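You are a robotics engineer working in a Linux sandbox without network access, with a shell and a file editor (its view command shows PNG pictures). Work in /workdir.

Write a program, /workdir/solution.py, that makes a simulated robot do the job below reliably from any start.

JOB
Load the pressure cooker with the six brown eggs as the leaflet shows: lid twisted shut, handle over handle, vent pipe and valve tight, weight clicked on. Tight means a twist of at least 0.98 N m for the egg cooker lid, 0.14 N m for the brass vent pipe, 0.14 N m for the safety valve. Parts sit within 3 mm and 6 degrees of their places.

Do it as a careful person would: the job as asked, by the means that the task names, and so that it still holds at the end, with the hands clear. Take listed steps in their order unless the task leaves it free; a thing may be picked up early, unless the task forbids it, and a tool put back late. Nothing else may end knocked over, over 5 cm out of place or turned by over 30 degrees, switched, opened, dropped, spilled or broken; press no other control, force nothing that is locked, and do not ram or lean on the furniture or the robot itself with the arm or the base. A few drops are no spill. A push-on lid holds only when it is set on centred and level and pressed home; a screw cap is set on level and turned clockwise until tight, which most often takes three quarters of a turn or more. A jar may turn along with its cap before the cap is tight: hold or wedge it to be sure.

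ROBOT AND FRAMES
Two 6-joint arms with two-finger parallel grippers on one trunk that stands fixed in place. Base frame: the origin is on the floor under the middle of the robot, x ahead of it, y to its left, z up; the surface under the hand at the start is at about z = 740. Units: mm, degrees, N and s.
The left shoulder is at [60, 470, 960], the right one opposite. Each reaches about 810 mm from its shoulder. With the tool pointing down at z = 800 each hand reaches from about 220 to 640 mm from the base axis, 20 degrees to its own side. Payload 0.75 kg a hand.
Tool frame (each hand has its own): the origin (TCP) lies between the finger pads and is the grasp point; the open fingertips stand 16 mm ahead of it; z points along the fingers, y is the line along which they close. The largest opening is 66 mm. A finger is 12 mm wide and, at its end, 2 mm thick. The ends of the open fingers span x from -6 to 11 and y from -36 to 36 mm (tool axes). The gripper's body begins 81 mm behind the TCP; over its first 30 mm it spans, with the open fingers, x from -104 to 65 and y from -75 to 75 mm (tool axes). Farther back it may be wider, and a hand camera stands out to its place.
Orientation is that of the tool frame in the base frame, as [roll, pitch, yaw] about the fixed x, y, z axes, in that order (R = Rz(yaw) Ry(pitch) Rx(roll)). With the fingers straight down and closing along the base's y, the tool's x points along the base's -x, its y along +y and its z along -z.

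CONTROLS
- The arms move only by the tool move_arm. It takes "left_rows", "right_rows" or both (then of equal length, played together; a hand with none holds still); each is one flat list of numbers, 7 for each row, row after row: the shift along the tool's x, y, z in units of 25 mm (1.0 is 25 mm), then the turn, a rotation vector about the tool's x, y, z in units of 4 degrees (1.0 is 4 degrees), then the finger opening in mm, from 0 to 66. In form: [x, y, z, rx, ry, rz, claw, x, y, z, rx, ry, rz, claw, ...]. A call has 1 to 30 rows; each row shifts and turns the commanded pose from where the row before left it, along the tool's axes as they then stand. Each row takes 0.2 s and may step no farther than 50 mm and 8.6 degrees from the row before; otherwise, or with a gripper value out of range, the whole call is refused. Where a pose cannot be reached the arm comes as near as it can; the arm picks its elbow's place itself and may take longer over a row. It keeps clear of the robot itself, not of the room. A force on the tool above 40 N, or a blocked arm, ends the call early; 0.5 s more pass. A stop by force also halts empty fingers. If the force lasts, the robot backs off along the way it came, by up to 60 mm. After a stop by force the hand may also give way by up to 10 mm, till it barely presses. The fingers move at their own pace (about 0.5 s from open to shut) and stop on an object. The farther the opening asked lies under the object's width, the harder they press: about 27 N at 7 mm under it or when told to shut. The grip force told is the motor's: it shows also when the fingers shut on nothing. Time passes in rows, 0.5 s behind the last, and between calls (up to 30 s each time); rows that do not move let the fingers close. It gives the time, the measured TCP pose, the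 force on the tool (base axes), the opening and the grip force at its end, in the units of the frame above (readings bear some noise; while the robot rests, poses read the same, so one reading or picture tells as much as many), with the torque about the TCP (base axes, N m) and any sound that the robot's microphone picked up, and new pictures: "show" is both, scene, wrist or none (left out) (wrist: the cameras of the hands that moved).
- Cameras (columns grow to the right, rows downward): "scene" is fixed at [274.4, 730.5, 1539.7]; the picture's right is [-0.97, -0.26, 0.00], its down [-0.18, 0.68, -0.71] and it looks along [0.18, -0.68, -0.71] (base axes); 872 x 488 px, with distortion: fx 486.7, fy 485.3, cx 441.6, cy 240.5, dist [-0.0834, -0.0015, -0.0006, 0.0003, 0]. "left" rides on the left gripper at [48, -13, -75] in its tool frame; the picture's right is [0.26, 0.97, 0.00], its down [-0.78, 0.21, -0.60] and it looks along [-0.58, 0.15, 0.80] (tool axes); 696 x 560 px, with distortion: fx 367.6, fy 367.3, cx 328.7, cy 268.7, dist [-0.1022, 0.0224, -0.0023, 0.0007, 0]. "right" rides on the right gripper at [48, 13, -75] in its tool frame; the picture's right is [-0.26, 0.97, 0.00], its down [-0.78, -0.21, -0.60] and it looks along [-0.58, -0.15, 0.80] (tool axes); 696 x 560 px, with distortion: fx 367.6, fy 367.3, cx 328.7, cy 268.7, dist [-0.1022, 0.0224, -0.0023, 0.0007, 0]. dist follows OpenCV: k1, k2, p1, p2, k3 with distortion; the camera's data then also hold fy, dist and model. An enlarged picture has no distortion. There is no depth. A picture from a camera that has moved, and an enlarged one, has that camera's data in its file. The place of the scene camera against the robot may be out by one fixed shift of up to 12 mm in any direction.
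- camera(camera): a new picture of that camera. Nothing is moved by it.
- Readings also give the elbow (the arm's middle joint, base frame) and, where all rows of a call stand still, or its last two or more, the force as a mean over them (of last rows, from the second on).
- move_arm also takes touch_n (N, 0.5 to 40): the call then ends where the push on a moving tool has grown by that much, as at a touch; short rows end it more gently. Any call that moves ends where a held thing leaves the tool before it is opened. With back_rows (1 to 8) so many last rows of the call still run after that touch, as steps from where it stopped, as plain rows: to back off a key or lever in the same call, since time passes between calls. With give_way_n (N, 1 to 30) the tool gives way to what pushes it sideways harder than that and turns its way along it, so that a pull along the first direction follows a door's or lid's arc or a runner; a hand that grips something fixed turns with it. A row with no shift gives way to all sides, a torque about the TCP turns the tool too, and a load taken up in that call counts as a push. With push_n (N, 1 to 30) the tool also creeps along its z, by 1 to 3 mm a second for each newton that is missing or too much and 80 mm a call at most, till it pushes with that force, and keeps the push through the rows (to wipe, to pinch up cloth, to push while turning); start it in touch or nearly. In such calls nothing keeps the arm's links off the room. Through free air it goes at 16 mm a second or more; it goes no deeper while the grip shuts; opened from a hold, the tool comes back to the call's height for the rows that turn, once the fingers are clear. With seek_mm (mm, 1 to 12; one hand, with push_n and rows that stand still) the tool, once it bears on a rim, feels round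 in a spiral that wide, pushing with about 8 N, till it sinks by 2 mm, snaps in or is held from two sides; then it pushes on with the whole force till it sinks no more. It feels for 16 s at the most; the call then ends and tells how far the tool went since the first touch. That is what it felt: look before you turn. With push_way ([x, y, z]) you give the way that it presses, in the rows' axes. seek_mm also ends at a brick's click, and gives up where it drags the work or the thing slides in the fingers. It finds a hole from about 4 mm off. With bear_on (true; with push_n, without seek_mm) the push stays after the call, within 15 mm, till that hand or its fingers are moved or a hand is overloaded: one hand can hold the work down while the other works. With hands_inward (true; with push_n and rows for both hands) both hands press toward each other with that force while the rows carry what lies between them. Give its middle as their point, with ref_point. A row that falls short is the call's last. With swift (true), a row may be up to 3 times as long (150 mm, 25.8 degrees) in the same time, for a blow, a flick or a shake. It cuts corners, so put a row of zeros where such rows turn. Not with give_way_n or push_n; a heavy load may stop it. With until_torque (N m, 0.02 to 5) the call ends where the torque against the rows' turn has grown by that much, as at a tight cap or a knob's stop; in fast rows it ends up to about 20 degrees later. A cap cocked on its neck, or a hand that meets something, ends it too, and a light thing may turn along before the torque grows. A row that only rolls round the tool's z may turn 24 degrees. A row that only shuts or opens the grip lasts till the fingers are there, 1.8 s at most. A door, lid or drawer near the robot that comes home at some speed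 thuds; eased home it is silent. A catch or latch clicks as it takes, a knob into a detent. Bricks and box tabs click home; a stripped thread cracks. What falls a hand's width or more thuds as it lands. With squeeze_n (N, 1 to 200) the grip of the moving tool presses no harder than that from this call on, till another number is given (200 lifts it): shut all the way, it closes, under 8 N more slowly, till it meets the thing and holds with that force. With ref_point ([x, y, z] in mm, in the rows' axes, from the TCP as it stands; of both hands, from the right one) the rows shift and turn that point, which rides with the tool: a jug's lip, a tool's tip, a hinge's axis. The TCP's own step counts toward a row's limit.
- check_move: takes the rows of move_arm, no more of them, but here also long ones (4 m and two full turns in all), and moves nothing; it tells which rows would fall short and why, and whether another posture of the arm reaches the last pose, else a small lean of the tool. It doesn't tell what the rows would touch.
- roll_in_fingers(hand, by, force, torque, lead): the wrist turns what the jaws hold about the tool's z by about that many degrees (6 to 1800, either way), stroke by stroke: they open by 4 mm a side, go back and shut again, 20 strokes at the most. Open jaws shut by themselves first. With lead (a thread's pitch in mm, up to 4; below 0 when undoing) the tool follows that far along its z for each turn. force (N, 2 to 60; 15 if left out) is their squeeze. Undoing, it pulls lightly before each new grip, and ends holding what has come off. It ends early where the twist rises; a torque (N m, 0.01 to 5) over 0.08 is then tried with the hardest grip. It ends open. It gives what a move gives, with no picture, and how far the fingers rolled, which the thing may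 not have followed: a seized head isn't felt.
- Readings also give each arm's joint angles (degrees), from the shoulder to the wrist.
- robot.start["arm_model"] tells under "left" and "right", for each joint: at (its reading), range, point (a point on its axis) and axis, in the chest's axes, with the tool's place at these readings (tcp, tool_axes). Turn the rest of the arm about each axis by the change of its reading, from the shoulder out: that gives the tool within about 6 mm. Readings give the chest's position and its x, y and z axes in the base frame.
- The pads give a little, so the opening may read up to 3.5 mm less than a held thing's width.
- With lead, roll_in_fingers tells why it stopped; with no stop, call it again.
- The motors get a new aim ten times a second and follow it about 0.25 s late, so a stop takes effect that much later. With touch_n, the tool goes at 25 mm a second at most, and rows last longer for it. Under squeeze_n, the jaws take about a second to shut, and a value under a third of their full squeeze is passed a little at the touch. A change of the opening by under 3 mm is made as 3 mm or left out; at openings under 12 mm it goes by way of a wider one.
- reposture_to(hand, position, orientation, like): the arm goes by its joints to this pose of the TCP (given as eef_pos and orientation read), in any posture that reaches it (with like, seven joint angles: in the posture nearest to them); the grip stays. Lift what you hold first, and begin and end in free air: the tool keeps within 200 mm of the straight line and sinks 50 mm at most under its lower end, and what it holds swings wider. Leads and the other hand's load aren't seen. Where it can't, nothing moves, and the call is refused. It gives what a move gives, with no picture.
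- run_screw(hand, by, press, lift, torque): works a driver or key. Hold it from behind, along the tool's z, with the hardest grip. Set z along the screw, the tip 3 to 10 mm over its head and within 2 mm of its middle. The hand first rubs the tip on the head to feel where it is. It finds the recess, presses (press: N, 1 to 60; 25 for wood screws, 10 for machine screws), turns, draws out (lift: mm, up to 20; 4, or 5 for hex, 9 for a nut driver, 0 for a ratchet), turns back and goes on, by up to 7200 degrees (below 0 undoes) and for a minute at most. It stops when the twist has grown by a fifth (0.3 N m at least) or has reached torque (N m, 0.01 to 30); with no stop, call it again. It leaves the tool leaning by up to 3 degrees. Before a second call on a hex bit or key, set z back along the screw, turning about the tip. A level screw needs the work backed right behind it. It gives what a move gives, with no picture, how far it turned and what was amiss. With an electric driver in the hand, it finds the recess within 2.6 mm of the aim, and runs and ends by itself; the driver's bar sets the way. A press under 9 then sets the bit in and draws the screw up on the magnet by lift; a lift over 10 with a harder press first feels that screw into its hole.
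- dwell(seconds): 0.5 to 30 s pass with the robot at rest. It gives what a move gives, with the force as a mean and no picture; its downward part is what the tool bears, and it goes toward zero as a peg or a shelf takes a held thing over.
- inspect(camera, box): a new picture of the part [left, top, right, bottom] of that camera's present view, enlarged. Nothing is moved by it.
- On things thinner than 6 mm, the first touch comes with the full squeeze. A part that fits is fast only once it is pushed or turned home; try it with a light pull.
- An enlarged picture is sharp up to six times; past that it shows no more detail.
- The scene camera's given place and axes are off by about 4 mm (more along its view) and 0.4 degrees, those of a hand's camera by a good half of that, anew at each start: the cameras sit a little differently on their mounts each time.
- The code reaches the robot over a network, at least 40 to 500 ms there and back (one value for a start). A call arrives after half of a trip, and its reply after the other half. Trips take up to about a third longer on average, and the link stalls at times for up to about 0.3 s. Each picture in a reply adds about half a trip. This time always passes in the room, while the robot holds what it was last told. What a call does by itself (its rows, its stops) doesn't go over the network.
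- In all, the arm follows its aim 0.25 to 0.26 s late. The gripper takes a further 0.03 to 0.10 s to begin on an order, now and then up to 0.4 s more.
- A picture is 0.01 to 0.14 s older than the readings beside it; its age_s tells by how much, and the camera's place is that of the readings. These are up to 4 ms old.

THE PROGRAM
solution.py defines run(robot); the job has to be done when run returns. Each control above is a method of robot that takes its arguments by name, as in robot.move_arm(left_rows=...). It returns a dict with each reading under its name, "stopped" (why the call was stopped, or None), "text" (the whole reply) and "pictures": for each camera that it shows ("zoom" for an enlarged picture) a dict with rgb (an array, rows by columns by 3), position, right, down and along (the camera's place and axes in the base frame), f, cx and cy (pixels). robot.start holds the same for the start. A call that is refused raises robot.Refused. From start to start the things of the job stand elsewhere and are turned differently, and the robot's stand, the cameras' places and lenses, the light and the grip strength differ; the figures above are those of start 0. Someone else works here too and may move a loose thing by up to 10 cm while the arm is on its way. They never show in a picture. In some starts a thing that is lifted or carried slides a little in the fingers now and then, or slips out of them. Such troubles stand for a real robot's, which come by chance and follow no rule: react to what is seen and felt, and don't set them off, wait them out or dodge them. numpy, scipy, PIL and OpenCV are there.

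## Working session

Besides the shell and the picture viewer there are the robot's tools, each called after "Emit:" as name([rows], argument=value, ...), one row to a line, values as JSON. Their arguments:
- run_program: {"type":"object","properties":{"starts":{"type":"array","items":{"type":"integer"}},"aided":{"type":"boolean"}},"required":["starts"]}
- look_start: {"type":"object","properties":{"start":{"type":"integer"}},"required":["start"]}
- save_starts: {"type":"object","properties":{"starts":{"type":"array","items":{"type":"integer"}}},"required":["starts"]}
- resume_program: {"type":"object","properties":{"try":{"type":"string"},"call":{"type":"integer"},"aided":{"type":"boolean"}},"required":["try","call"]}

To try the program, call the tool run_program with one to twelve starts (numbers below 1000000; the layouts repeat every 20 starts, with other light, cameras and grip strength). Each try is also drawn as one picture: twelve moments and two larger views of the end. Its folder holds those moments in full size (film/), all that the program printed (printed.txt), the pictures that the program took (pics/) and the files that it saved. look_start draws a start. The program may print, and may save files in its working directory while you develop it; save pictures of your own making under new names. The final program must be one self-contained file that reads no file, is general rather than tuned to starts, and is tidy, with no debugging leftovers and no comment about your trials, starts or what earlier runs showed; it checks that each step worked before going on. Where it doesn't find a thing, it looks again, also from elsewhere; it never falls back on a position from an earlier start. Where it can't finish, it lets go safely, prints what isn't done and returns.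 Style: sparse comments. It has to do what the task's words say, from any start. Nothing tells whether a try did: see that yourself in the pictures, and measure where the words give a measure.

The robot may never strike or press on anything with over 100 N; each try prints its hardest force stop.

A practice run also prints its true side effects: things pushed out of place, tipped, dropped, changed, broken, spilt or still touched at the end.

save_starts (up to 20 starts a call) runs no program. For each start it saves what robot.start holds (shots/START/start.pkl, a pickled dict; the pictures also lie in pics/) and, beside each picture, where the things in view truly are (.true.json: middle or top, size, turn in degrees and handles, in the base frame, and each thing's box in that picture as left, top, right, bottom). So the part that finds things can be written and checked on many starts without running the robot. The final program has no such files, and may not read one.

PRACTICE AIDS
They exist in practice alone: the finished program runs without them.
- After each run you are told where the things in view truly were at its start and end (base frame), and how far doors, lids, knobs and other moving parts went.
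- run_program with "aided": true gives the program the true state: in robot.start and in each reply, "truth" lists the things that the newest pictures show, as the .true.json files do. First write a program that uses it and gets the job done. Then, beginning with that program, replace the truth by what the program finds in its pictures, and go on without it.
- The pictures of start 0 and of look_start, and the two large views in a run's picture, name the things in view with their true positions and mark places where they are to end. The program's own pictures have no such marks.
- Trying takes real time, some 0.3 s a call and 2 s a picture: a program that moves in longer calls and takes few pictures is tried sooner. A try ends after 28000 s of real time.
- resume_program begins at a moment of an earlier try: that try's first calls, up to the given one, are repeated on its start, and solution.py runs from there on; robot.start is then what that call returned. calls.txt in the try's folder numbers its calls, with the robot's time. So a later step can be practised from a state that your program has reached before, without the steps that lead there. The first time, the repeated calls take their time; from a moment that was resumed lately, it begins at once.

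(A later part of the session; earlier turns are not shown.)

```bash
cd /workdir; cat src/d_world.py src/e_arm.py
```

```text
# ---------------------------------------------------------------- the estimate

class Fit(namedtuple('Fit', 'share surprise count whole state cover')):
    """Share of the visible edge points that match, share of the thing in view, and the estimate it gives."""

    def merit(self):
        return self.share - self.surprise / 150


class Thing:
    """A part with its estimated pose: in the base frame, or relative to the hand or part that holds it."""

    def __init__(self, world, name, shape, rest=0.0, period=0, looks=None):
        self.world, self.name, self.shape, self.rest = world, name, shape, rest
        self.period, self.looks = period, looks
        self.slot = world.add(np.ones(6))
        self.base, self.holder, self.shown, self.watched = None, None, True, True
        self.solids = [piece for piece in shape if isinstance(piece, Solid)]
        self.radius = self.solids[0].radius if self.solids else 60.0
        world.things.append(self)

    def put(self, pose, shift, turn, rise=0.4, lean=0.2, holder=None):
        self.base, self.holder = inverse(holder.pose) @ pose if holder else pose, holder
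        self.world.reset(self.slot, [shift, shift, rise, lean, lean, turn])

    def disturb(self, scale=1.0):
        """Allows for the thing, and what it rests on, having moved a little."""
        if self.carried:
            self.world.loosen(self.slot, scale * np.array([3, 1, 5, 3, 6, 3]))
        elif self.holder:
            self.world.loosen(self.slot, scale * np.array([1, 1, 1, 0.5, 0.5, 4]))
            self.holder.disturb(scale)
        else:
            self.world.loosen(self.slot, scale * np.array([4, 4, 0, 0, 0, 3]))

    @property
    def carried(self):
        return isinstance(self.holder, Arm)

    @property
    def local(self):
        return nudged(self.base, self.world.state[self.slot])

    @property
    def pose(self):
        return self.holder.pose @ self.local if self.holder else self.local

    @property
    def place(self):
        return self.pose[:3, 3]

    @property
    def yaw(self):
        return bearing(self.pose[:3, 0])

    def linked(self):
        """The pose, and how it depends on the filter's state."""
        link = np.zeros((6, len(self.world.state)))
        link[:, self.slot] = np.eye(6)
        if not self.holder:
            return self.local, link
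        hand, hand_link = self.holder.linked()
        pose = hand @ self.local
        return pose, both(hand[:3, :3]) @ link + lever(pose[:3, 3] - hand[:3, 3]) @ hand_link

    def heights(self):
        heights = apply(self.pose, np.vstack([solid.points for solid in self.solids]))[:, 2]
        return heights.min(), heights.max()

    def distance(self, points):
        points = apply(inverse(self.pose), points)
        return np.min([solid.distance(points) for solid in self.solids], axis=0)


class World:
    """Kalman filter over the arms' errors and the things' poses, fed by edge fits."""

    SPACING = 7

    def __init__(self):
        self.state, self.cover, self.things = np.zeros(0), np.zeros((0, 0)), []
        self.scatter = self.add(np.ones(6))

    def add(self, deviations):
        slot = slice(len(self.state), len(self.state) + 6)
        self.state, self.cover = np.pad(self.state, (0, 6)), np.pad(self.cover, (0, 6))
        self.reset(slot, deviations)
        return slot

    def reset(self, slot, deviations, keep=0.0):
        self.state[slot] *= keep
        self.cover[slot] *= keep
        self.cover[:, slot] *= keep
        self.loosen(slot, np.sqrt(1 - keep ** 2) * np.array(deviations, float))

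    def loosen(self, slot, deviations):
        self.cover[slot, slot] += np.diag(np.array(deviations, float) ** 2)

    def present(self):
        return [thing for thing in self.things if thing.base is not None and thing.shown]

    def relative(self, arm, thing):
        """Pose of the thing in the camera, and how its twist depends on the state."""
        (hand, hand_link), (pose, link), seat = arm.linked(), thing.linked(), arm.camera_seat()
        link = both(hand[:3, :3].T) @ (link - lever(pose[:3, 3] - hand[:3, 3]) @ hand_link)
        in_hand = inverse(hand) @ pose
        link[:, arm.seat] = -lever(in_hand[:3, 3] - seat[:3, 3])
        link = both(seat[:3, :3].T) @ link
        link[:, self.scatter] = np.eye(6)
        return nudged(inverse(seat) @ in_hand, self.state[self.scatter]), link

    def edges(self, arm, thing, picture):
        """The thing's edge points in its own axes: tangents, which of them show, which tell its yaw, weight."""
        eye, pose = arm.camera[:3, 3], thing.pose
        points, tangents, centred, spacing = outline(thing.shape, apply(inverse(pose), eye), self.SPACING / picture.focal)
        shown = np.ones(len(points), bool)
        for other in self.present():
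            if other is not thing:
                back = inverse(other.pose)
                there, eye_there = apply(back @ pose, points), apply(back, eye)
                for solid in other.solids:
                    shown &= ~solid.hides(eye_there, there)
        return points, tangents, shown, ~centred, spacing * picture.focal / self.SPACING

    def fit(self, arm, thing, picture, guess=None):
        """Fits the thing's edges, starting from the pose `guess`. The estimate stays as it is."""
        self.reset(self.scatter, np.zeros(6))
        ray = self.relative(arm, thing)[0][:3, 3]
        self.loosen(self.scatter, [0.15 + norm(ray) / 1500] * 3 + [0.25] * 3)
        self.cover[:3, :3] += np.outer(ray, ray) * (0.002 + 0.3 * norm(ray) / picture.focal / thing.radius) ** 2
        prior, result = self.state.copy(), Fit(0.0, 0.0, 0, 0.0, None, None)
        if guess is not None:
            self.state[thing.slot] = between(thing.base, inverse(thing.holder.pose) @ guess if thing.holder else guess)
        for step, reach in enumerate((6, 4, 3, 2, 2)):
            pose, link = self.relative(arm, thing)
            if step % 2 == 0:
                points, tangents, free, telling, weight = self.edges(arm, thing, picture)
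            seen = apply(pose, points)
            shown = free & picture.shows(seen)
            if shown.sum() < 20:
                break
            seen = seen[shown]
            normals = picture.normals(seen, tangents[shown] @ pose[:3, :3].T)
            offsets = picture.offsets(seen, normals, reach)
            weights = weight * np.nan_to_num(1 / (1 + (offsets / (0.4 + reach / 4)) ** 2) ** 2)
            slope = np.c_[normals, -(normals * seen[:, :2]).sum(1) / seen[:, 2]] * picture.focal / seen[:, 2:]
            slope = np.c_[slope, np.radians(np.cross(seen - pose[:3, 3], slope))]
            information = slope.T * weights @ slope
            pull = slope.T @ (weights * np.nan_to_num(offsets)) + information @ link @ (self.state - prior)
            spread = link @ self.cover @ link.T
            blend = inverse(np.eye(6) + information @ spread)
            gain = self.cover @ link.T @ blend
            self.state = prior + gain @ pull
        else:
            match = (np.abs(offsets) < 1.3) & (picture.closeness(seen, normals, 2.5) > 0)
            self.last = seen, match  # dev
            share, whole = match.sum() / (len(match) + 6), shown.mean()
            if thing.period:
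                whole = min(whole, shown[telling].mean())
                share = min(share, (match[telling[shown]].sum() + 8) / (telling[shown].sum() + 8) + 0.1)
            if thing.looks and not thing.looks(picture, pose):
                share = 0.0
            result = Fit(share, blend @ pull @ spread @ blend @ pull, len(match), whole, self.state,
                         self.cover - gain @ information @ link @ self.cover)
        self.state = prior
        return result

    def guesses(self, arm, thing, picture, around, reach, turn, count):
        """Poses near `around` where the thing's outline lies best on the picture's edges."""
        view = inverse(arm.camera)

        def rate(pose, shifts, turns, any_yaw):
            points, tangents, keep, _ = outline(thing.shape, inverse(view @ pose)[:3, 3], 10 / picture.focal)
            if any_yaw and thing.radius > 50:
                keep |= keep.sum() < 25
                points, tangents = points[keep][::1 + keep.sum() // 120], tangents[keep][::1 + keep.sum() // 120]
            rates = []
            for angle in turns:
                seen_pose = view @ pose @ flat([0, 0, 0], angle)
                seen = apply(seen_pose, points)
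                near = picture.closeness(seen + (shifts @ view[:3, :3].T)[:, None],
                                         picture.normals(seen, tangents @ seen_pose[:3, :3].T), 4.5)
                rates.append(np.nansum(near, 1) / (0.8 * np.isfinite(near).sum(1) + 0.2 * len(points) + 3))
            return np.array(rates)

        def grid(half, step):
            line = np.arange(-(half // step), half // step + 1) * step
            return np.stack([*np.meshgrid(line, line), np.zeros((len(line),) * 2)], -1).reshape(-1, 3)

        found, tile = [], min(reach, 45)
        for block in grid(reach + tile - 1, 2 * tile):
            pose = moved(around, block)
            seen = apply(view, pose[:3, 3])
            if reach > tile and not (within_table(pose[:3, 3]) and span(seen) < 1.4 * seen[2] and norm(seen) < 650):
                continue
            shifts = grid(tile, min(tile, 2.5 * norm(seen) / picture.focal))
            rates = rate(pose, shifts, [0], turn > 4)[0]
            for _ in range(min(count, 6)):
                best = shifts[rates.argmax()]
                found.append((rates.max(), moved(pose, best)))
                rates[norm(shifts - best, axis=1) < 8] = 0
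        found = sorted(found, key=lambda item: -item[0])[:2 * count]
        if thing.period and turn > 1:
            turn, fine = min(turn, thing.period / 2), np.arange(-10, 10.1, 1.25)
            fine, shifts = fine[np.abs(fine) <= turn], grid(2, 2)
            for k, (_, pose) in enumerate(found):
                options = []
                for angle in np.arange(-((turn + 9) // 20), (turn + 9) // 20 + 1) * 20:
                    rates = rate(pose @ flat([0, 0, 0], angle), shifts, fine, False)
                    i, j = np.unravel_index(rates.argmax(), rates.shape)
                    options.append((rates.max(), moved(pose, shifts[j]) @ flat([0, 0, 0], angle + fine[i])))
                found[k] = max(options, key=lambda item: item[0])
        return [pose for merit, pose in sorted(found, key=lambda item: -item[0])[:count] if merit > 0.15]

    def accept(self, fit):
        self.state, self.cover = fit.state, (fit.cover + fit.cover.T) / 2

    def best_fit(self, arm, thing, picture):
        """The best fit within the estimate's present doubt."""
        self.reset(self.scatter, np.zeros(6))
        pose, link = self.relative(arm, thing)
        doubt = np.sqrt(np.diag(link @ self.cover @ link.T))
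        shift, turn, starts = doubt[:3].max(), doubt[3:].max(), [None]
        blur = shift * picture.focal / norm(pose[:3, 3])
        if blur > 1.5 or thing.period and turn > 0.7:
            for rise in (-2, -1, 0, 1, 2) if thing.carried and blur > 4 else (0,):
                starts += self.guesses(arm, thing, picture, moved(thing.pose, rise * shift * UP),
                                       min(45, 3 * shift + 2), 3 * turn, 1 if rise else 2)
        return max((self.fit(arm, thing, picture, start) for start in starts), key=Fit.merit)

    def track(self, arm, thing, picture, least=0.5):
        """Refines a thing that is about where it should be. Returns whether it was seen, None if hidden."""
        pose = inverse(arm.camera) @ thing.pose
        if not (pose[2, 3] > 0 and norm(pose[:3, 3]) < 350 + 3 * thing.radius):
            return None
        points, _, free, _, _ = self.edges(arm, thing, picture)
        if (free & picture.shows(apply(pose, points))).sum() < 24:
            return None
        fit = self.best_fit(arm, thing, picture)
        if fit.merit() < 0.72 and thing.shown:
            cover = self.cover.copy()
            thing.disturb()
            wider, self.cover = self.best_fit(arm, thing, picture), cover
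            if wider.count >= 40 and wider.merit() > max(0.62, fit.merit() + 0.12):
                fit = wider
        seen = fit.share >= least and fit.surprise < 30
        self.report('track', arm, thing, picture, fit, seen)  # dev
        if seen:
            self.accept(fit)
        return seen

    def search(self, arm, things, picture, around, reach, least=0.6):
        """Looks for things of one kind that stand on the board near `around`. Returns those found."""
        things, found = list(things), []
        around = flat([*around[:2], BOARD + things[0].rest])
        for pose in self.guesses(arm, things[0], picture, around, reach, 180, 2 + 3 * len(things)):
            thing = things[len(found)]
            if any(span(other.place - pose[:3, 3]) < 0.75 * (other.radius + thing.radius)
                   for other in self.present() if other not in things[len(found):] and not other.carried):
                continue
            before = thing.base, thing.holder, self.state.copy(), self.cover.copy()
            thing.put(pose, 50, 20)
            fit = self.fit(arm, thing, picture)
            seen = fit.share >= least and fit.surprise < 30 and fit.whole > 0.5
            self.report('search', arm, thing, picture, fit, seen)  # dev
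            if seen:
                self.accept(fit)
                found.append(thing)
                if len(found) == len(things):
                    break
            else:
                thing.base, thing.holder, self.state, self.cover = before
        return found

# ---------------------------------------------------------------- arms

class Arm:
    """Moves the true tool pose: allows for joint offsets, sag and the joints' dead band."""

    JOINTS = [0, 1, 3, 4, 5, 6]
    BAND = np.array([0.27, 0.85, 0.5, 0.17, 0.1, 0.34])
    FLEX = np.array([1.0] * 3 + [0.2] * 3)
    NOISE = np.array([0.55] * 3 + [0.12] * 3)

    def __init__(self, robot, side, world):
        self.robot, self.side, self.world = robot, side, world
        start, model = robot.start, robot.start['arm_model'][side]
        chest = frame(start['chest position'], np.array(start['chest axes']).T)
        self.zero, self.limits, points, axes = (np.array(model[key], float)[self.JOINTS]
                                                for key in ('at', 'range', 'point', 'axis'))
        self.points = apply(chest, points)
        self.axes = axes @ chest[:3, :3].T / norm(axes, axis=1)[:, None]
        self.tool = chest @ frame(model['tcp'], Rotation.from_matrix(np.array(model['tool_axes']).T).as_matrix())
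        self.shoulder = self.points[1]
        self.hand = np.sign(self.shoulder[1])
        self.offset = world.add([1.2, 1.2, 1.2, 2.5, 1.5, 2.0])
        self.flex = world.add(self.FLEX)
        self.seat = world.add([2.2] * 3 + [0.3] * 3)
        self.reading, self.load = self.tool, None
        self.read(start)
        camera = start['pictures'][side]
        view = Rotation.from_matrix(np.array([camera['right'], camera['down'], camera['along']]).T).as_matrix()
        self.mount = inverse(self.reading) @ frame(camera['position'], view)
        self.jaws = Thing(world, 'fingers', [])
        self.jaws.put(self.pose, 0, 0, 0, 0, self)
        self.jaws.shown, self.opening = False, 66.0
        self.drift = np.r_[0, -0.5, 0, -0.5, 0, 0, self.BAND]
        self.drift_cover = np.diag(np.r_[np.full(6, 0.4), 0.25 * self.BAND] ** 2)
        self.command, self.slack, self.synced = self.reading, np.zeros(6), True
        self.drags = [4.0]

    def forward(self, q):
        """Tool pose and Jacobian."""
        chain, axes, points = np.eye(4), np.empty((6, 3)), np.empty((6, 3))
        for j in range(6):
            axes[j], points[j] = chain[:3, :3] @ self.axes[j], apply(chain, self.points[j])
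            turn = rot(self.axes[j] * (q[j] - self.zero[j]))
            chain = chain @ frame(self.points[j] - turn @ self.points[j], turn)
        pose = chain @ self.tool
        return pose, np.vstack([np.radians(np.cross(axes, pose[:3, 3] - points)).T, axes.T])

    def solve(self, pose, q):
        for _ in range(30):
            reached, jacobian = self.forward(q)
            error = between(reached, pose)
            if np.abs(error).max() < 0.02:
                return q
            step = np.linalg.solve(jacobian.T @ jacobian + 1e-4 * np.eye(6), jacobian.T @ error)
            q = q + step * min(1, 25 / np.abs(step).max())
        return None

    def posture(self, pose, margin=0.0):
        """Joint readings that put the true tool at `pose` with the elbow up, or None."""
        wrist = apply(pose, [0, 0, -200]) - self.shoulder
        if not 200 < norm(wrist) < 600 - margin:
            return None
        pose = nudged(pose, -self.world.state[self.flex])
        outward = bearing(wrist)
        seed = np.array([-self.hand * outward, 20, 90, 0, 70, self.hand * wrap(bearing(-pose[:3, 0]) - outward)])
        q = self.solve(pose, seed)
        if q is None:
            return None
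        q = wrap(q - self.world.state[self.offset])
        inside = np.all((q > self.limits[:, 0] + 3) & (q < self.limits[:, 1] - 3))
        return q if inside and q[2] > 15 and q[4] > 15 and abs(q[3]) < 80 else None

    def read(self, reply):
        key = self.side + '_'
        axes = Rotation.from_euler('xyz', reply[key + 'orientation'], degrees=True).as_matrix()
        before, self.reading = self.reading, frame(reply[key + 'eef_pos'], axes)
        way = between(before, self.reading)
        self.world.reset(self.flex, self.FLEX, np.exp(-(norm(way[:3]) + 2 * norm(way[3:])) / 400))
        joints = np.array(reply[key + 'joint angles'], float)[self.JOINTS]
        refined = self.solve(self.reading, joints)
        self.q = joints if refined is None or np.abs(refined - joints).max() > 1 else refined
        self.gap, self.force = reply[key + 'finger_gap'], np.array(reply[key + 'force'])
        self.moment, self.reply = np.array(reply[key + 'moment']), reply

    def linked(self):
        """True tool pose, and how it depends on the filter's state."""
        state = self.world.state
        pose, jacobian = self.forward(self.q + state[self.offset])
        link = np.zeros((6, len(state)))
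        link[:, self.offset], link[:, self.flex] = jacobian, np.eye(6)
        return nudged(pose, state[self.flex]), link

    @property
    def pose(self):
        return self.linked()[0]

    @property
    def place(self):
        return self.pose[:3, 3]

    def camera_seat(self):
        return nudged(self.mount, self.world.state[self.seat])

    @property
    def camera(self):
        return self.pose @ self.camera_seat()

    def picture(self):
        """A new picture with the fingers masked. They also show how the camera sits."""
        picture = Picture(self.robot.camera(camera=self.side)['pictures'][self.side])
        if self.gap > 62 and not self.load:
            self.jaws.shape = [Wire(on_finger(edge, side, self.gap), closed=False)
                               for edge in FINGER_EDGES for side in (1, -1)]
            self.world.track(self, self.jaws, picture, 0.8)
        for piece in FINGER_BULK:
            for side in (1, -1):
                picture.block(apply(inverse(self.camera_seat()), on_finger(piece, side, self.gap)))
        return picture

    def learn(self, command, travel):
        """Updates sag and dead band from how far the joints stopped short of their command."""
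        back = inverse(self.forward(self.q)[1])
        field = np.minimum(travel / 120 + 0.03, 3) * np.array([1.3] * 3 + [0.2] * 3) ** 2
        keep = np.r_[np.ones(6), np.full(6, np.exp(-travel / 600))]
        self.drift[6:] = self.BAND + keep[6:] * (self.drift[6:] - self.BAND)
        self.drift_cover *= np.outer(keep, keep)
        self.drift_cover[:6, :6] += back * field @ back.T
        self.drift_cover[6:, 6:] += np.diag((1 - keep[6:] ** 2) * (0.25 * self.BAND) ** 2)
        link = np.hstack([np.eye(6), np.diag(self.slack)])
        noise = back * self.NOISE ** 2 @ back.T + np.diag((self.BAND * (np.abs(self.slack) < 1)) ** 2)
        gain = self.drift_cover @ link.T @ inverse(link @ self.drift_cover @ link.T + noise)
        self.drift += gain @ (command - self.q - link @ self.drift)
        self.drift_cover -= gain @ link @ self.drift_cover

    def loosen(self, degrees):
        self.drift_cover[:6, :6] += np.diag((degrees * np.array([0.2, 1, 1, 0.7, 0.7, 0.2])) ** 2)

    def aim(self, q):
        return q + self.drift[:6] + self.drift[6:] * self.slack

    def resync(self):
        """The robot has set its own aim: the next free move tells where that lies."""
        self.command, self.slack, self.synced = self.reading, np.zeros(6), False

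    def send(self, poses, **options):
        """Plays commanded poses. True if the call ran through."""
        for first in range(0, len(poses), 30):
            rows, last = [], self.command
            for pose in poses[first:first + 30]:
                step = both(last[:3, :3].T) @ between(last, pose)
                rows += [*(step[:3] / 25), *(step[3:] / 4), self.opening]
                last = pose
            reply = self.robot.move_arm(**{self.side + '_rows': [float(v) for v in rows]}, **options)
            self.command = last
            self.read(reply)
            stopped = reply['stopped'] or 'out of reach' in reply['text']
            if stopped:
                self.resync()
            if self.load and self.gap < self.held_gap - 5:
                raise Mishap(f'the {self.load.name} slipped out')
            if stopped:
                return False
        return True

    @property
    def support(self):
        """Upward force on the hand beyond the friction of a descent."""
        return self.force[2] - np.percentile(self.drags[-9:], 70)

    def follow(self, path, touch=None, **options):
        """Takes the joints along `path`. With `touch`, False if that many newtons hold the hand up."""
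        poses, last, start = [self.command], self.q, self.reading
        for q in path:
            self.slack = np.clip(self.slack + (q - last) / 0.12, -1, 1)
            pose, last = self.forward(self.aim(q))[0], q
            step = between(poses[-1], pose)
            parts = int(max(norm(step[:3]) / 48, norm(step[3:]) / 8.3)) + 1
            poses += [nudged(poses[-1], step * k / parts) for k in range(1, parts)] + [pose]
        through = self.send(poses[1:], **options)
        if not through and touch is None:
            raise Mishap(f'the {self.side} arm was stopped on its way')
        end = self.forward(last)[0]
        way, self.lag = between(start, end), between(self.reading, end)
        free = through and (touch is None or self.support < touch)
        if free and self.synced:
            self.learn(self.aim(last), norm(way[:3]) + 2 * norm(way[3:]))
            if way[2] < -2 * span(way) - 3 and (touch is None or self.support < 1):
                self.drags.append(self.force[2])
        elif free and touch is None:
            self.command, self.synced = self.forward(self.aim(self.q))[0], True
            self.loosen(0.2)
        return free

    def go(self, pose, speed=40.0, **options):
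        """Moves the true tool in a straight line to `pose`, `speed` mm a row at most."""
        goal = self.posture(pose)
        if goal is None:
            raise Mishap(f'the {self.side} hand cannot reach {pose[:3, 3].round()}')
        start, end = self.forward(self.q)[0], self.forward(goal)[0]
        via = [self.forward(self.q + (goal - self.q) * t)[0] for t in np.linspace(0, 1, 5)]
        turn = sum(norm(between(a, b)[3:]) for a, b in zip(via, via[1:]))
        count = int(1.25 * max(norm(end[:3, 3] - start[:3, 3]) / speed, turn / min(7.5, speed / 3))) + 1
        path = []
        for t in np.arange(1, count + 1) / count:
            t -= 0.04 * np.sin(2 * np.pi * t)
            q = self.q + (goal - self.q) * t
            on_line = self.solve(frame(start[:3, 3] * (1 - t) + end[:3, 3] * t, self.forward(q)[0][:3, :3]), q)
            path.append(q if on_line is None else on_line)
        return self.follow(path, **options)

    def near(self, pose):
        """`pose`, drawn towards the shoulder as far as it takes to reach it."""
        for _ in range(20):
            if self.posture(pose, 4) is not None:
                break
            pose = moved(pose, 8 * heading(bearing(self.shoulder - pose[:3, 3])))
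        return pose

    def rise(self, height, speed=20.0):
        if height > 0:
            self.go(self.near(moved(self.pose, height * UP)), speed)

    def lower(self, pose, beyond=0.0, step=8.0, touch=3.0):
        """Comes straight down to `pose`, or `beyond` it, in short steps. False where it meets something."""
        height = self.place[2] - pose[2, 3]
        for up in np.linspace(height, -beyond, int(max(height + beyond, 0) / step) + 2)[1:]:
            if not self.go(moved(pose, up * UP), 5, touch=touch):
                return False
        return True

    def settle(self, pose, tolerance=1.0):
        """Corrects until the tool stands at `pose`."""
        for _ in range(5):
            error = between(self.pose, pose)
            if span(error) < tolerance and abs(error[2]) < 1.5 * tolerance:
                return
            self.go(pose, 5)

    def relax(self):
        """Takes the strain off the joints, so that the hand stays put when it lets go."""
        self.slack = np.zeros(6)
        self.send([self.forward(self.aim(self.q))[0]])

    def roll(self, angle, step=23.0, **options):
        """Turns the wrist alone, clockwise as the hand looks. False if the turn was stopped."""
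        rows = int(abs(angle) / step) + 1
        self.slack[5] = -np.sign(angle)
        return self.send([self.command @ flat([0, 0, 0], angle * (k + 1) / rows) for k in range(rows)], **options)

    def carrying(self, place, yaw):
        """The tool pose, with its -x along `yaw`, that holds the load upright at `place`."""
        grip = inverse(self.load.local)
        return flat(place, yaw - bearing(-grip[:3, 0])) @ grip

    def take(self, thing, heft):
        """From now on the hand bears a thing of about `heft` newtons."""
        self.load, self.held_gap, self.unloaded = thing, self.gap, (self.drags, heft)
        self.drags = [np.median(self.drags[-9:]) - heft]
        self.loosen(0.2 * heft)

    def unload(self):
        self.load, (self.drags, heft) = None, self.unloaded
        self.loosen(0.2 * heft)

    def fingers(self, opening, rows=1, **options):
        self.opening = float(opening)
        self.send([self.command] * rows, **options)

    def shut(self, squeeze):
        self.fingers(0, squeeze_n=squeeze)
        for _ in range(4):
            before = self.gap
            self.fingers(0, 2)
            if abs(self.gap - before) < 0.4:
                break
```

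```bash
cd /workdir; cat src/f_cell.py
```

```text
# ---------------------------------------------------------------- looking and handling

class Cell:
    """Both arms and the parts, with what every step needs: looking, reaching, gripping."""

    # x, y (towards the arm's own side), z, yaw and lean of the hand; the first four are always taken
    VIEWS = [(330, 290, 1060, 0, 0), (370, 150, 1050, -35, 8), (450, 250, 1020, -75, 10), (440, 230, 1020, 70, -10),
             (460, 280, 1050, 0, 0), (350, 400, 1030, 0, 0), (350, 160, 1030, 0, 0), (480, 400, 1030, -40, 0),
             (400, 330, 980, 30, -10), (380, 100, 1040, -60, 5)]

    def __init__(self, robot):
        self.robot, self.world = robot, World()
        world = self.world
        self.left, self.right = Arm(robot, 'left', world), Arm(robot, 'right', world)
        self.pot = Thing(world, 'pot', POT, period=360)
        self.lid = Thing(world, 'lid', LID, period=360)
        self.rack = Thing(world, 'rack', RACK, period=60)
        self.eggs = [Thing(world, f'egg {k + 1}', EGG, 33) for k in range(6)]
        self.pipe = Thing(world, 'vent pipe', PIPE, 12)
        self.valve = Thing(world, 'safety valve', VALVE, 12, 60)
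        self.weight = Thing(world, 'weight', WEIGHT)
        self.view = None

    def look(self, arm):
        """Takes a picture and refines all that it shows. Returns the things seen."""
        self.view = arm.picture()
        things = sorted(self.world.present(), key=lambda thing: (not thing.carried, -thing.radius))
        for thing in things:
            thing.disturb(0.1 * thing.carried)
        return [thing for thing in things if thing.watched and self.world.track(arm, thing, self.view)]

    def survey(self):
        self.park(self.left)
        for arm, kinds in ((self.right, [[self.rack], [self.pot], self.eggs]),
                           (self.left, [[self.lid], [self.valve], [self.weight], [self.pipe]])):
            for count, (x, y, z, yaw, lean) in enumerate(self.VIEWS):
                if count >= 4 and all(thing.base is not None for kind in kinds for thing in kind):
                    break
                arm.go(down([x, y * arm.hand, z], yaw * arm.hand, lean))
                self.look(arm)
                for kind in kinds:
                    missing = [thing for thing in kind if thing.base is None]
                    if missing:
                        self.world.search(arm, missing, self.view, arm.place, 400)
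            self.park(arm)
        missing = [thing.name for thing in self.world.things if thing.base is None]
        if missing:
            raise Trouble('not found: ' + ', '.join(missing))
        self.front = min(thing.place[0] for thing in self.world.present())

    def find(self, arm, thing):
        """Looks at a thing. If it is not where it was, looks around for it and returns False."""
        before = thing.place
        if thing in self.look(arm):
            return norm(thing.place - before) < 12
        if self.world.search(arm, [thing], self.view, before, 135):
            return False
        outward = bearing(before - arm.shoulder)
        for yaw, back, height in ((0, 50, 1010), (70, 50, 1010), (-70, 50, 1010), (0, 150, 1040), (140, 40, 1000),
                                  (-140, 40, 1000), (0, -40, 1000)):
            place = [*(before - back * heading(outward + yaw))[:2], height]
            self.travel(arm, arm.near(down(place, outward + yaw)))
            if thing in self.look(arm) or self.world.search(arm, [thing], self.view, before, 180):
                return False
        raise Trouble(f'the {thing.name} cannot be found')

    def travel(self, arm, pose, speed=40.0):
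        """Goes up, over everything, and down to `pose`."""
        top = max(thing.heights()[1] for thing in self.world.present() if not thing.carried)
        height = top + 15 + (arm.place[2] - arm.load.heights()[0] if arm.load else 22)
        if span(pose[:3, 3] - arm.place) > 12 or norm(between(arm.pose, pose)[3:]) > 8:
            arm.rise(height - arm.place[2], 0.6 * speed)
            if pose[2, 3] < height:
                arm.go(arm.near(moved(pose, (height - pose[2, 3]) * UP)), speed)
        arm.go(pose, speed)

    def park(self, arm):
        if self.world.present():
            arm.rise(980 - arm.place[2])
        arm.go(down([260, 400 * arm.hand, 1060], 0))

    def watch(self, arm, place, yaw, away=290, height=1020):
        """Brings a free hand to where its camera overlooks `place` along `yaw`."""
        arm.opening = 66.0
        self.travel(arm, arm.near(down([*(place - away * heading(yaw))[:2], height], yaw, 10)))

    def room(self, pose, gap, skip=()):
        """How far the hand at `pose` stays from the things."""
        points = apply(pose, hand_points(gap))
        return min(thing.distance(points).min() for thing in self.world.present()
                   if thing not in skip and not thing.carried)

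    def choose(self, arm, thing, grips, gap, lift):
        """The first of the grips (poses relative to the thing) that is in reach and has room."""
        best = None
        for grip in grips:
            pose = self.footing(thing) @ grip
            if arm.posture(pose, 8) is not None and arm.posture(moved(pose, lift * UP), 4) is not None:
                room = self.room(pose, gap, [thing])
                if room > 6:
                    return grip
                best = max(best or (-99, 0), (room, grip), key=lambda item: item[0])
        if not best or best[0] < 0:
            raise Trouble(f'there is no way to take the {thing.name}')
        return best[1]

    @staticmethod
    def footing(thing):
        return flat(thing.place, thing.yaw if thing.period else 0)

    def reach(self, arm, thing, grips, gap, lift):
        """Brings the open fingers round a thing, looking at it on the way down."""
        for _ in range(5):
            grip = self.choose(arm, thing, grips, gap, lift)
            arm.opening = 66.0
            self.travel(arm, arm.near(moved(self.footing(thing) @ grip, 85 * UP)))
            if not self.find(arm, thing):
                continue
            arm.opening = gap
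            arm.go(moved(self.footing(thing) @ grip, 45 * UP), 20)
            if not self.find(arm, thing):
                continue
            if arm.lower(self.footing(thing) @ grip):
                return
            arm.rise(50)
            thing.disturb()
        raise Trouble(f'the hand does not get to the {thing.name}')

    def grasp(self, arm, thing, grips, width, squeeze, lift=60.0):
        gap = min(66, width + 16)
        self.reach(arm, thing, grips, gap, lift)
        arm.shut(squeeze)
        if abs(arm.gap - width) > 4:
            arm.fingers(gap)
            thing.disturb()
            raise Mishap(f'the grip on the {thing.name} missed')

    def pick(self, arm, thing, grips, width, squeeze, lift, heft=0.3):
        self.grasp(arm, thing, grips, width, squeeze, lift)
        thing.put(thing.pose, 1.5, 2, 1.5, 2, arm)
        arm.take(thing, heft)
        self.note('gripped', thing)  # dev
        arm.rise(lift, 12)
        self.check_load(arm)
        self.note('lifted', thing)  # dev

    def check_load(self, arm):
        if arm.load not in self.look(arm) and arm.load not in self.look(arm):
            raise Mishap(f'the {arm.load.name} does not sit well in the hand')

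    def release(self, arm, opening, onto, shift=1.5, turn=2.0, rise=1.5, lean=0.3):
        """Opens the hand on a thing that has been set down."""
        thing = arm.load
        thing.put(flat(thing.place, thing.yaw), shift, turn, rise, lean, onto)
        arm.unload()
        arm.fingers(opening, 3)
```

```bash
cd /workdir; cat src/g_job.py src/z_run.py
```

```text
# ---------------------------------------------------------------- the job

class Job(Cell):
    HITCH, PIVOT = 178.0, 30.0
    EGG_LEAN, EGG_SEAT, FLOOR = -6.0, 17.2, 4.0
    TWIST, LEVER = 26.0, 150.0

    def station(self, arm, reach, skip):
        """The free place nearest to the pot where `arm` reaches all over it."""
        ring = np.vstack([lathe([(95, z)], 36) for z in (BOARD + 5, BOARD + 17, BOARD + 30)])
        others = [thing for thing in self.world.present() if thing not in skip]
        places = [np.array([x, y, 0.0]) for x in self.front + np.arange(55, 160, 5) for y in range(-300, 301, 5)]
        costs = [(span(place - self.pot.place) + 12 * max(0, span(place - arm.shoulder) - reach), place)
                 for place in places]
        for _, place in sorted(costs, key=lambda item: item[0]):
            if min(thing.distance(ring + place).min() for thing in others) > 14:
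                return place + BOARD * UP
        raise Trouble('there is no room for the pot')

    def grip_pot(self):
        grips = [down([self.HITCH, 0, 76], 180, lean) for lean in (0, -12, -24, 12)]
        self.grasp(self.right, self.pot, grips, 29, 200, 30)
        self.hitch = inverse(self.right.pose) @ self.pot.pose

    def slide_pot(self, place, yaw=None):
        """Slides the gripped pot like a trailer: along its handle, or about a point just beyond its middle."""
        arm, pot = self.right, self.pot

        def pivot():
            return pot.place - self.PIVOT * heading(pot.yaw)

        def haul(poses):
            path = [arm.posture(pose) for pose in poses]
            if any(q is None for q in path):
                raise Mishap('the pot cannot be slid that way')
            arm.follow(path, touch=-np.inf)

        def move(shift, turn):
            start, centre = flat([*pot.place[:2], BOARD], pot.yaw) @ inverse(self.hitch), pivot()
            count = int(max(span(shift) / 10, abs(turn) / 3)) + 1
            poses = [moved(turned(start, centre, turn * k / count * UP), shift * k / count) for k in range(1, count + 1)]
            haul(poses)
            if span(arm.lag) > 5:
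                haul([moved(poses[-1], arm.lag[:3] * [part, part, 0]) for part in (0.5, 1)])
            reached = arm.pose @ self.hitch
            pot.put(flat([*reached[:2, 3], BOARD], bearing(reached[:3, 0])), 5, 3, 0.4, 0.4)

        way = place - self.PIVOT * heading(pot.yaw if yaw is None else yaw) - pivot()
        if span(way) > 15:
            move(np.zeros(3), wrap(bearing(way) - pot.yaw, 180))
            move(heading(pot.yaw) * (way @ heading(pot.yaw)), 0)
        if yaw is not None:
            move(np.zeros(3), wrap(yaw - pot.yaw))

    def leave_pot(self):
        self.right.fingers(56, 2)
        self.right.rise(90)
        yaw = self.pot.yaw - 180
        self.travel(self.right, self.right.near(down([*(self.pot.place - 170 * heading(yaw))[:2], 1020], yaw, 5)))
        self.find(self.right, self.pot)

    def fetch_pot(self):
        """Brings the pot within the right arm's reach."""
        for _ in range(3):
            place = self.station(self.right, 522, [self.pot])
            if span(place - self.pot.place) < 22:
                return
            self.grip_pot()
            self.slide_pot(place)
            self.leave_pot()
        raise Trouble('the pot does not come within reach')

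    def load_rack(self):
        arm, rack, pot = self.right, self.rack, self.pot
        outward = bearing(rack.place - arm.shoulder) - rack.yaw
        grips = [down([0, 0, 86], outward + turn, lean) @ frame([-3, 0, 0])
                 for lean in (0, 12, 24) for turn in (0, 30, -30)]
        self.pick(arm, rack, grips, 21, 200, 120, 1.2)
        self.watch(self.left, pot.place, -75)
        self.find(self.left, pot)
        yaw = rack.yaw + wrap(pot.yaw + 30 - rack.yaw, 60) - pot.yaw

        def hand(height):
            return flat(pot.place + height * UP, pot.yaw + yaw) @ inverse(rack.local)

        self.travel(arm, hand(POT_TOP + 35), 25)
        self.check_load(arm)
        if not self.find(self.left, pot):
            raise Mishap('the pot was moved')
        if arm.lower(hand(60)):
            self.check_load(arm)
            arm.lower(hand(self.FLOOR), 10)
        self.check_load(arm)
        self.note('set down', rack)  # dev
        if rack.place[2] > BOARD + self.FLOOR + 6:
            raise Mishap('the rack does not go down into the pot')
        self.release(arm, 45, pot)
        arm.rise(90)
        self.park(self.left)
        self.look(arm)

    def hole(self, number):
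        first = self.pot.yaw + wrap(self.rack.yaw - self.pot.yaw - 30, 60) + 30
        way = heading(first + 60 * number)
        return self.rack.place + HOLE_RING * way + (PLATE + self.EGG_SEAT) * UP, bearing(-way)

    def load_egg(self, egg, number):
        arm = self.right
        outward = bearing(egg.place - arm.shoulder)
        roll = wrap(self.hole(number)[1] - bearing(self.pot.place - arm.shoulder))
        yaws = sorted(range(0, 360, 15), key=lambda yaw: abs(wrap(yaw - outward) - np.clip(roll, -130, 130)))
        grips = [down([0, 0, -1.5], yaw, self.EGG_LEAN) @ frame([-3, 0, -11.5]) for yaw in yaws]
        self.pick(arm, egg, grips, 42, 8, 45, 0.6)

        def hand(height):
            place, yaw = self.hole(number)
            pose = down([0, 0, 0], yaw, self.EGG_LEAN)
            return moved(pose, place + height * UP - apply(pose, egg.local[:3, 3]))

        self.travel(arm, hand(100), 28)
        self.check_load(arm)
        arm.go(hand(55), 12)
        self.check_load(arm)
        self.note('over', egg)  # dev
        arm.lower(hand(10)) and arm.lower(hand(0), 1, 4)
        self.note(f'set down {egg.place - self.hole(number)[0]}', egg)  # dev
        if norm(egg.place - self.hole(number)[0]) > 5:
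            raise Mishap('the egg does not go into its hole')
        self.release(arm, 50, self.rack, lean=2)
        self.note('released', egg)  # dev
        self.rack.disturb(0.2)
        arm.rise(8, 5)
        arm.rise(90, 10)
        self.look(arm)
        self.note('left', egg)  # dev

    def lift_lid(self):
        """Lifts the lid and slides the pot over to the left arm."""
        place = self.station(self.left, 535, [self.pot, self.lid, self.rack, *self.eggs])
        self.grip_pot()
        grips = [down([65, 0, 40.5], 0, lean) @ frame([-3, 0, -12]) for lean in (15, 25)]
        self.pick(self.left, self.lid, grips, 27.5, 200, 150, 3)
        self.slide_pot(place, bearing(self.right.shoulder - place) + 25)
        self.leave_pot()

    def set_lid(self):
        arm, lid, pot = self.left, self.lid, self.pot
        self.watch(self.right, pot.place, pot.yaw + 150, 250, 980)
        self.find(self.right, pot)

        def hand(height):
            return flat(pot.place + (LID_SEAT + height) * UP, pot.yaw + self.TWIST) @ inverse(lid.local)

        arm.go(arm.near(hand(65)), 20)
        arm.go(hand(40), 8)
        self.check_load(arm)
        self.look(self.right)
        self.note('over', lid)  # dev
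        arm.lower(hand(17))
        self.look(self.right)
        self.note('close', lid)  # dev
        arm.lower(hand(0), 6, 5)
        self.note('set down', lid)  # dev
        self.release(arm, 50, pot, 1.5, 1.5, 3, 1.5)
        arm.rise(70, 10)
        self.look(self.right)
        self.look(arm)
        self.note('released', lid)  # dev
        self.note('released', pot)  # dev

    def twist(self):
        """How far the lid's handle still stands from the pot's."""
        return wrap(self.lid.yaw - self.pot.yaw)

    def turn_lid(self):
        arm, lid, pot = self.right, self.lid, self.pot
        ears = [down([-117, 0, 82], 0, lean) @ frame([-3, 0, -13]) for lean in (25, 35)]
        self.grasp(self.left, pot, ears, 56, 200, 45)
        self.reach(arm, lid, [down([self.LEVER, 0, 36], 180, lean) for lean in (0, 12, 24)], 44, 45)
        start, centre, turn = arm.pose, pot.place, self.twist() - 2 + np.degrees(8 / self.LEVER)
        self.note('ready', lid)  # dev
        for part in np.arange(1, 6) / 5:
            arm.follow([arm.posture(turned(start, centre, -(part - k) * turn * UP)) for k in (0.15, 0.1, 0.05, 0)], touch=-np.inf)
            self.note('turning', lid)  # dev
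            self.note('turning', pot)  # dev
        lid.put(pot.pose @ flat(LID_SEAT * UP, 4), 0.5, 3, 0.5, 0.2, pot)
        pot.disturb()
        arm.fingers(66)
        self.left.fingers(66, 2)
        self.left.rise(70)
        arm.rise(60)
        self.look(arm)
        self.note('turned', lid)  # dev
        self.note('turned', pot)  # dev

    def scissors(self, twist, radius=140.0, roll=14.0):
        """The grip across both handles, rolled so that it can press the lid's past the pot's."""
        offset = radius * np.radians(twist) + 6
        tips = np.array([radius, offset / 2, 79])
        return [turned(down(tips, 180, lean) @ frame([-3, 0, -17.5]), tips, [roll, 0, 0]) for lean in (0, 12)]

    def tighten_lid(self):
        arm, lid, pot = self.right, self.lid, self.pot
        self.reach(arm, pot, self.scissors(self.twist()), 66, 45)
        arm.shut(20)
        arm.go(arm.pose, touch=-np.inf)
        arm.shut(20)
        twist = (arm.gap - 38.4) / 2.5
        self.note(f'tight {twist}', lid)  # dev
        self.note('tight', pot)  # dev
        arm.fingers(66, 2)
        arm.rise(85)
        self.seal(twist)
        self.look(arm)

    def seal(self, twist):
        """From now on the lid stands for the whole cooker."""
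        lid, pot = self.lid, self.pot
        lid.put(flat([*lid.place[:2], BOARD + LID_SEAT], pot.yaw + twist), 3, 3, 0.5)
        pot.put(lid.pose @ flat(-LID_SEAT * UP, -twist), 0, 0, 0, 0, lid)
        lid.rest, pot.watched = LID_SEAT, False
        for thing in (self.rack, *self.eggs):
            thing.shown = False

    def boss(self, at):
        return apply(self.lid.pose, at + BOSS_TOP * UP)

    def insert(self, at, yaw, entry, rest):
        """Lowers the held part over a boss. It touches at the height `entry` and should sink to `rest`."""
        arm, part = self.left, self.left.load

        def hand(height, aside=0):
            return arm.carrying(self.boss(at) + height * UP + aside, yaw)

        self.travel(arm, hand(entry + 50), 25)
        self.check_load(arm)
        for attempt in range(5):
            arm.go(hand(entry + 22), 8)
            self.check_load(arm)
            self.note('over', part)  # dev
            self.note('over', self.lid)  # dev
            aside = 1.5 * (attempt > 1) * heading(120 * attempt) + self.bias.pop() if self.bias else 0  # dev
            arm.lower(hand(entry + 4, aside), step=6)
            arm.settle(hand(entry + 3, aside))
            self.note(f'boss {self.boss(at)}', part)  # dev
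            arm.lower(hand(rest, aside), 8, 3)
            self.note('in', part)  # dev
            if part.place[2] - self.boss(at)[2] < (entry + rest) / 2:
                return
        raise Mishap(f'the {part.name} does not go in')

    def pick_screw(self, part):
        arm = self.left
        outward = bearing(part.place - arm.shoulder) - bearing(self.footing(part)[:3, 0])
        yaws = sorted(range(0, 360, 60), key=lambda yaw: abs(wrap(yaw - outward - 40)))
        self.pick(arm, part, [down([0, 0, 20], yaw) @ frame([-0.7, 0, 0]) for yaw in yaws], 23.5, 200, 40)

    def is_fast(self, arm):
        """Tries the held part with a light pull."""
        before = arm.place[2]
        arm.follow([arm.posture(moved(arm.pose, 8 * UP))], touch=-np.inf)
        fast = arm.place[2] - before < 3.5
        arm.relax()
        return fast

    def tighten(self, part, turned):
        """Screws a started part down, stroke by stroke, until the twist rises."""
        arm = self.left
        for _ in range(8):
            arm.roll(-60 * ((168 - arm.q[5]) // 60))
            self.lid.disturb(0.4)
            self.look(arm)
            yaw = bearing(-arm.pose[:3, 0])
            arm.settle(down([*part.place[:2], self.boss(0)[2] + 2.5], yaw) @ frame([-1.2, 0, -17.5]))
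            print('tips', apply(inverse(arm.pose), part.place), arm.place[2] - 17.5 - self.boss(0)[2])  # dev
            arm.relax()
            arm.shut(200)
            stroke = min(300, arm.q[5] + 165)
            free = arm.roll(stroke, 23 if turned + stroke < self.FAST else 5, until_torque=0.2)
            self.note('turn', part)  # dev
            if not free: return  # dev
            turned += stroke
            arm.relax()
            arm.fingers(36)
        raise Trouble(f'the {part.name} does not get tight')

    def pick_weight(self):
        arm, weight = self.left, self.weight
        outward = bearing(weight.place - arm.shoulder)
        yaws = sorted(range(0, 360, 15), key=lambda yaw: abs(wrap(yaw - outward)))
        grips = [down([0, 0, height], yaw) @ frame([-1.5, 0, -17.5]) for height in (12, 16, 20) for yaw in yaws]
        self.pick(arm, weight, grips, 27, 200, 40, 0.7)


def run(robot):
    Cell(robot).survey()
```

```bash
cd /workdir; grep -n "heard" -r runs/*/log.txt | cut -c1-260 | head -20; grep -n "NOTE" runs/031_start26/log.txt | cut -c1-220 | head -70; ls runs/031_start26 | head -30
```

```text
runs/031_start26/log.txt:274:   [761] move_arm {'push_n': 28} | None | heard: snap
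22:   NOTE gripped: vent pipe est [384.5 368.4 764. ] yaw 0.9 tilt 0.0 [0. 0.] | true [380. 371. 764.] yaw 0 tilt 0 z [756.0, 798.0] 
26:   NOTE lifted: vent pipe est [383.8 369.4 802.9] yaw 0.9 tilt 0.5 [ 0.4 -0.3] | true [380. 371. 804.] yaw 0 tilt 0 z [796.0, 838.0] 
34:   NOTE over: vent pipe est [441.5  74.2 904.5] yaw 105.5 tilt 0.9 [ 0.2 -0.9] | true [439.  76. 905.] yaw 0 tilt 1 z [897.0, 939.0] 
35:   NOTE over: lid est [441.2  73.  842. ] yaw 258.1 tilt 0.1 [0.1 0. ] | true [439.2  74.4 842. ] yaw 259 tilt 0 z [842.0, 896.0] 
42:   NOTE boss [441.3  73.  879. ]: vent pipe est [440.4  72.7 890.9] yaw 104.8 tilt 0.1 [0.1 0.1] | true [438.  74. 891.] yaw 0 tilt 0 z [883.0, 925.0] 
47:   NOTE in: vent pipe est [441.1  73.  883.3] yaw 105.1 tilt 0.1 [-0.1  0. ] | true [439.  75. 884.] yaw 0 tilt 0 z [876.0, 918.0] 
51:   NOTE first: vent pipe est [440.9  72.4 882. ] yaw 165.3 tilt 0.2 [-0.2  0.1] | true [439.  74. 883.] yaw 0 tilt 0 z [875.0, 917.0] 
54:   NOTE pulled: vent pipe est [439.   74.6 882.1] yaw 165.0 tilt 0.5 [ 0.5 -0.2] | true [437.  76. 883.] yaw 0 tilt 0 z [875.0, 917.0] 
64:   NOTE turn: vent pipe est [438.3  75.6 880.9] yaw 166.6 tilt 0.1 [0.1 0. ] | true [435.  79. 882.] yaw 0 tilt 0 z [874.0, 916.0] 
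74:   NOTE turn: vent pipe est [436.3  77.4 880.7] yaw 166.1 tilt 0.1 [0.1 0. ] | true [434.  82. 881.] yaw 0 tilt 0 z [873.0, 915.0] 
88:   NOTE turn: vent pipe est [436.5  80.2 880.5] yaw 165.6 tilt 0.1 [0.1 0. ] | true [432.  85. 880.] yaw 0 tilt 0 z [872.0, 914.0] 
89:   NOTE stopped: vent pipe est [436.5  80.2 880.5] yaw 165.6 tilt 0.1 [0.1 0. ] | true [432.  85. 880.] yaw 0 tilt 0 z [872.0, 914.0] 
95:   NOTE hard 0.2: vent pipe est [436.5  80.2 880.5] yaw 165.6 tilt 0.1 [0.1 0. ] | true [432.  85. 880.] yaw 0 tilt 0 z [872.0, 914.0] 
99:   NOTE hard 0.3: vent pipe est [436.5  80.2 880.5] yaw 165.6 tilt 0.1 [0.1 0. ] | true [432.  85. 880.] yaw 0 tilt 0 z [872.0, 914.0] 
102:   NOTE hard 0.45: vent pipe est [436.5  80.2 880.5] yaw 165.6 tilt 0.1 [0.1 0. ] | true [432.  85. 880.] yaw 0 tilt 0 z [872.0, 914.0] 
103:   NOTE hard: lid est [437.   79.6 842.1] yaw 258.9 tilt 0.2 [ 0.1 -0.1] | true [432.2  84.6 842. ] yaw 260 tilt 0 z [842.0, 896.0] 
125:   NOTE gripped: safety valve est [384.  303.4 763.9] yaw 359.8 tilt 0.1 [-0.  -0.1] | true [380. 304. 764.] yaw 270 tilt 0 z [756.0, 780.0] 
129:   NOTE lifted: safety valve est [384.3 304.1 802.6] yaw 0.6 tilt 0.6 [ 0.4 -0.4] | true [380. 305. 804.] yaw 270 tilt 0 z [796.0, 820.0] 
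137:   NOTE over: safety valve est [447.  141.4 907.3] yaw 95.8 tilt 0.8 [ 0.1 -0.8] | true [444. 143. 908.] yaw 5 tilt 0 z [900.0, 925.0] 
138:   NOTE over: lid est [435.5  82.8 842. ] yaw 260.6 tilt 0.2 [ 0.2 -0.1] | true [432.2  84.6 842. ] yaw 260 tilt 0 z [842.0, 896.0] 
142:   NOTE boss [445.2 140.4 879.1]: safety valve est [444.8 141.1 890.3] yaw 95.7 tilt 0.2 [-0.1 -0.1] | true [442. 142. 891.] yaw 5 tilt 0 z [883.0, 908.0] 
146:   NOTE in: safety valve est [444.4 140.8 883.4] yaw 95.7 tilt 0.4 [ 0.2 -0.3] | true [442. 142. 885.] yaw 5 tilt 0 z [877.0, 901.0] 
150:   NOTE first: safety valve est [445.7 139.7 881.6] yaw 156.1 tilt 0.7 [0.3 0.7] | true [442. 142. 883.] yaw 49 tilt 0 z [875.0, 899.0] 
153:   NOTE pulled: safety valve est [443.7 141.4 883.5] yaw 155.7 tilt 1.1 [1.  0.3] | true [441. 144. 884.] yaw 50 tilt 1 z [876.0, 901.0] 
166:   NOTE turn: safety valve est [443.6 143.4 882.4] yaw 138.9 tilt 0.2 [-0.2  0. ] | true [442. 148. 882.] yaw 110 tilt 0 z [874.0, 898.0] 
176:   NOTE turn: safety valve est [444.8 145.5 881.3] yaw 138.9 tilt 0.2 [-0.2  0. ] | true [441. 149. 881.] yaw 170 tilt 0 z [873.0, 897.0] 
187:   NOTE turn: safety valve est [443.5 147.7 880.7] yaw 139.0 tilt 0.1 [-0.1  0. ] | true [439. 155. 880.] yaw 349 tilt 0 z [872.0, 896.0] 
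188:   NOTE stopped: safety valve est [443.5 147.7 880.7] yaw 139.0 tilt 0.1 [-0.1  0. ] | true [439. 155. 880.] yaw 349 tilt 0 z [872.0, 896.0] 
194:   NOTE hard 0.2: safety valve est [443.5 147.7 880.7] yaw 139.0 tilt 0.1 [-0.1  0. ] | true [439. 155. 880.] yaw 349 tilt 0 z [872.0, 896.0] 
198:   NOTE hard 0.3: safety valve est [443.5 147.7 880.7] yaw 139.0 tilt 0.1 [-0.1  0. ] | true [439. 155. 880.] yaw 349 tilt 0 z [872.0, 896.0] 
202:   NOTE hard 0.45: safety valve est [443.5 147.7 880.7] yaw 139.0 tilt 0.1 [-0.1  0. ] | true [439. 155. 880.] yaw 349 tilt 0 z [872.0, 896.0] 
203:   NOTE hard: lid est [434.3  89.8 842. ] yaw 260.5 tilt 0.2 [ 0.2 -0.1] | true [414.6 102.6 842. ] yaw 244 tilt 0 z [842.0, 896.0] 
240:   NOTE gripped: weight est [383.7 238.5 751.7] yaw 1.2 tilt 0.1 [ 0.  -0.1] | true [379. 239. 752.] yaw 0 tilt 0 z [752.0, 788.0] 
244:   NOTE lifted: weight est [382.8 237.3 793.4] yaw 1.6 tilt 0.7 [ 0.6 -0.3] | true [379. 239. 793.] yaw 0 tilt 0 z [793.0, 829.0] 
252:   NOTE over: weight est [416.9 101.6 930.2] yaw 236.3 tilt 1.1 [ 1.  -0.5] | true [415. 103. 930.] yaw 0 tilt 1 z [930.0, 966.0] 
253:   NOTE over: lid est [417.6 100.1 842. ] yaw 264.0 tilt 0.2 [ 0.2 -0. ] | true [414.6 102.6 842. ] yaw 244 tilt 0 z [842.0, 896.0] 
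260:   NOTE boss [417.8 100.  879. ]: weight est [418.5 100.3 916.2] yaw 236.3 tilt 0.1 [-0.1  0. ] | true [416. 102. 916.] yaw 0 tilt 0 z [916.0, 952.0] 
269:   NOTE in: weight est [418.4  99.9 895.7] yaw 236.0 tilt 0.2 [-0.2 -0.1] | true [416. 102. 895.] yaw 0 tilt 1 z [895.0, 932.0] 
272:   NOTE push 8 F [ 2.9 -2.6 10.3]: weight est [418.5  99.6 893.3] yaw 236.1 tilt 0.8 [-0.6  0.5] | true [416. 102. 893.] yaw 0 tilt 1 z [893.0, 929.0] 
273:   NOTE push 16 F [-0.2  1.5 16.5]: weight est [419.3  99.  892.7] yaw 236.1 tilt 1.8 [-1.3  1.2] | true [416. 102. 892.] yaw 0 tilt 2 z [892.0, 930.0] 
275:   NOTE push 28 F [ 0.   2.1 21.1]: weight est [425.1  98.3 873.2] yaw 236.4 tilt 2.9 [-2.3  1.8] | true [416. 102. 892.] yaw 0 tilt 0 z [892.0, 928.0] 
284:   NOTE end: weight est [425.1  98.3 873.2] yaw 236.4 tilt 0.0 [ 0. -0.] | true [416. 102. 892.] yaw 0 tilt 0 z [892.0, 928.0] 
285:   NOTE end: lid est [417.6 100.1 842. ] yaw 264.0 tilt 0.2 [ 0.2 -0. ] | true [415.6 101.6 842. ] yaw 244 tilt 0 z [842.0, 896.0] 
calls.txt
ck_alvein.pkl
ck_alvestop.pkl
ck_pipedone.pkl
ck_pipein.pkl
ck_pipestop.pkl
ck_valvedone.pkl
ck_weighton.pkl
film
film.png
jl.pkl
log.txt
look078.jpg
look078.pkl
look079.jpg
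look079.pkl
look080.jpg
look080.pkl
look081.jpg
look081.pkl
look082.jpg
look082.pkl
look083.jpg
look083.pkl
look084.jpg
look084.pkl
look085.jpg
look085.pkl
look086.jpg
look086.pkl
```

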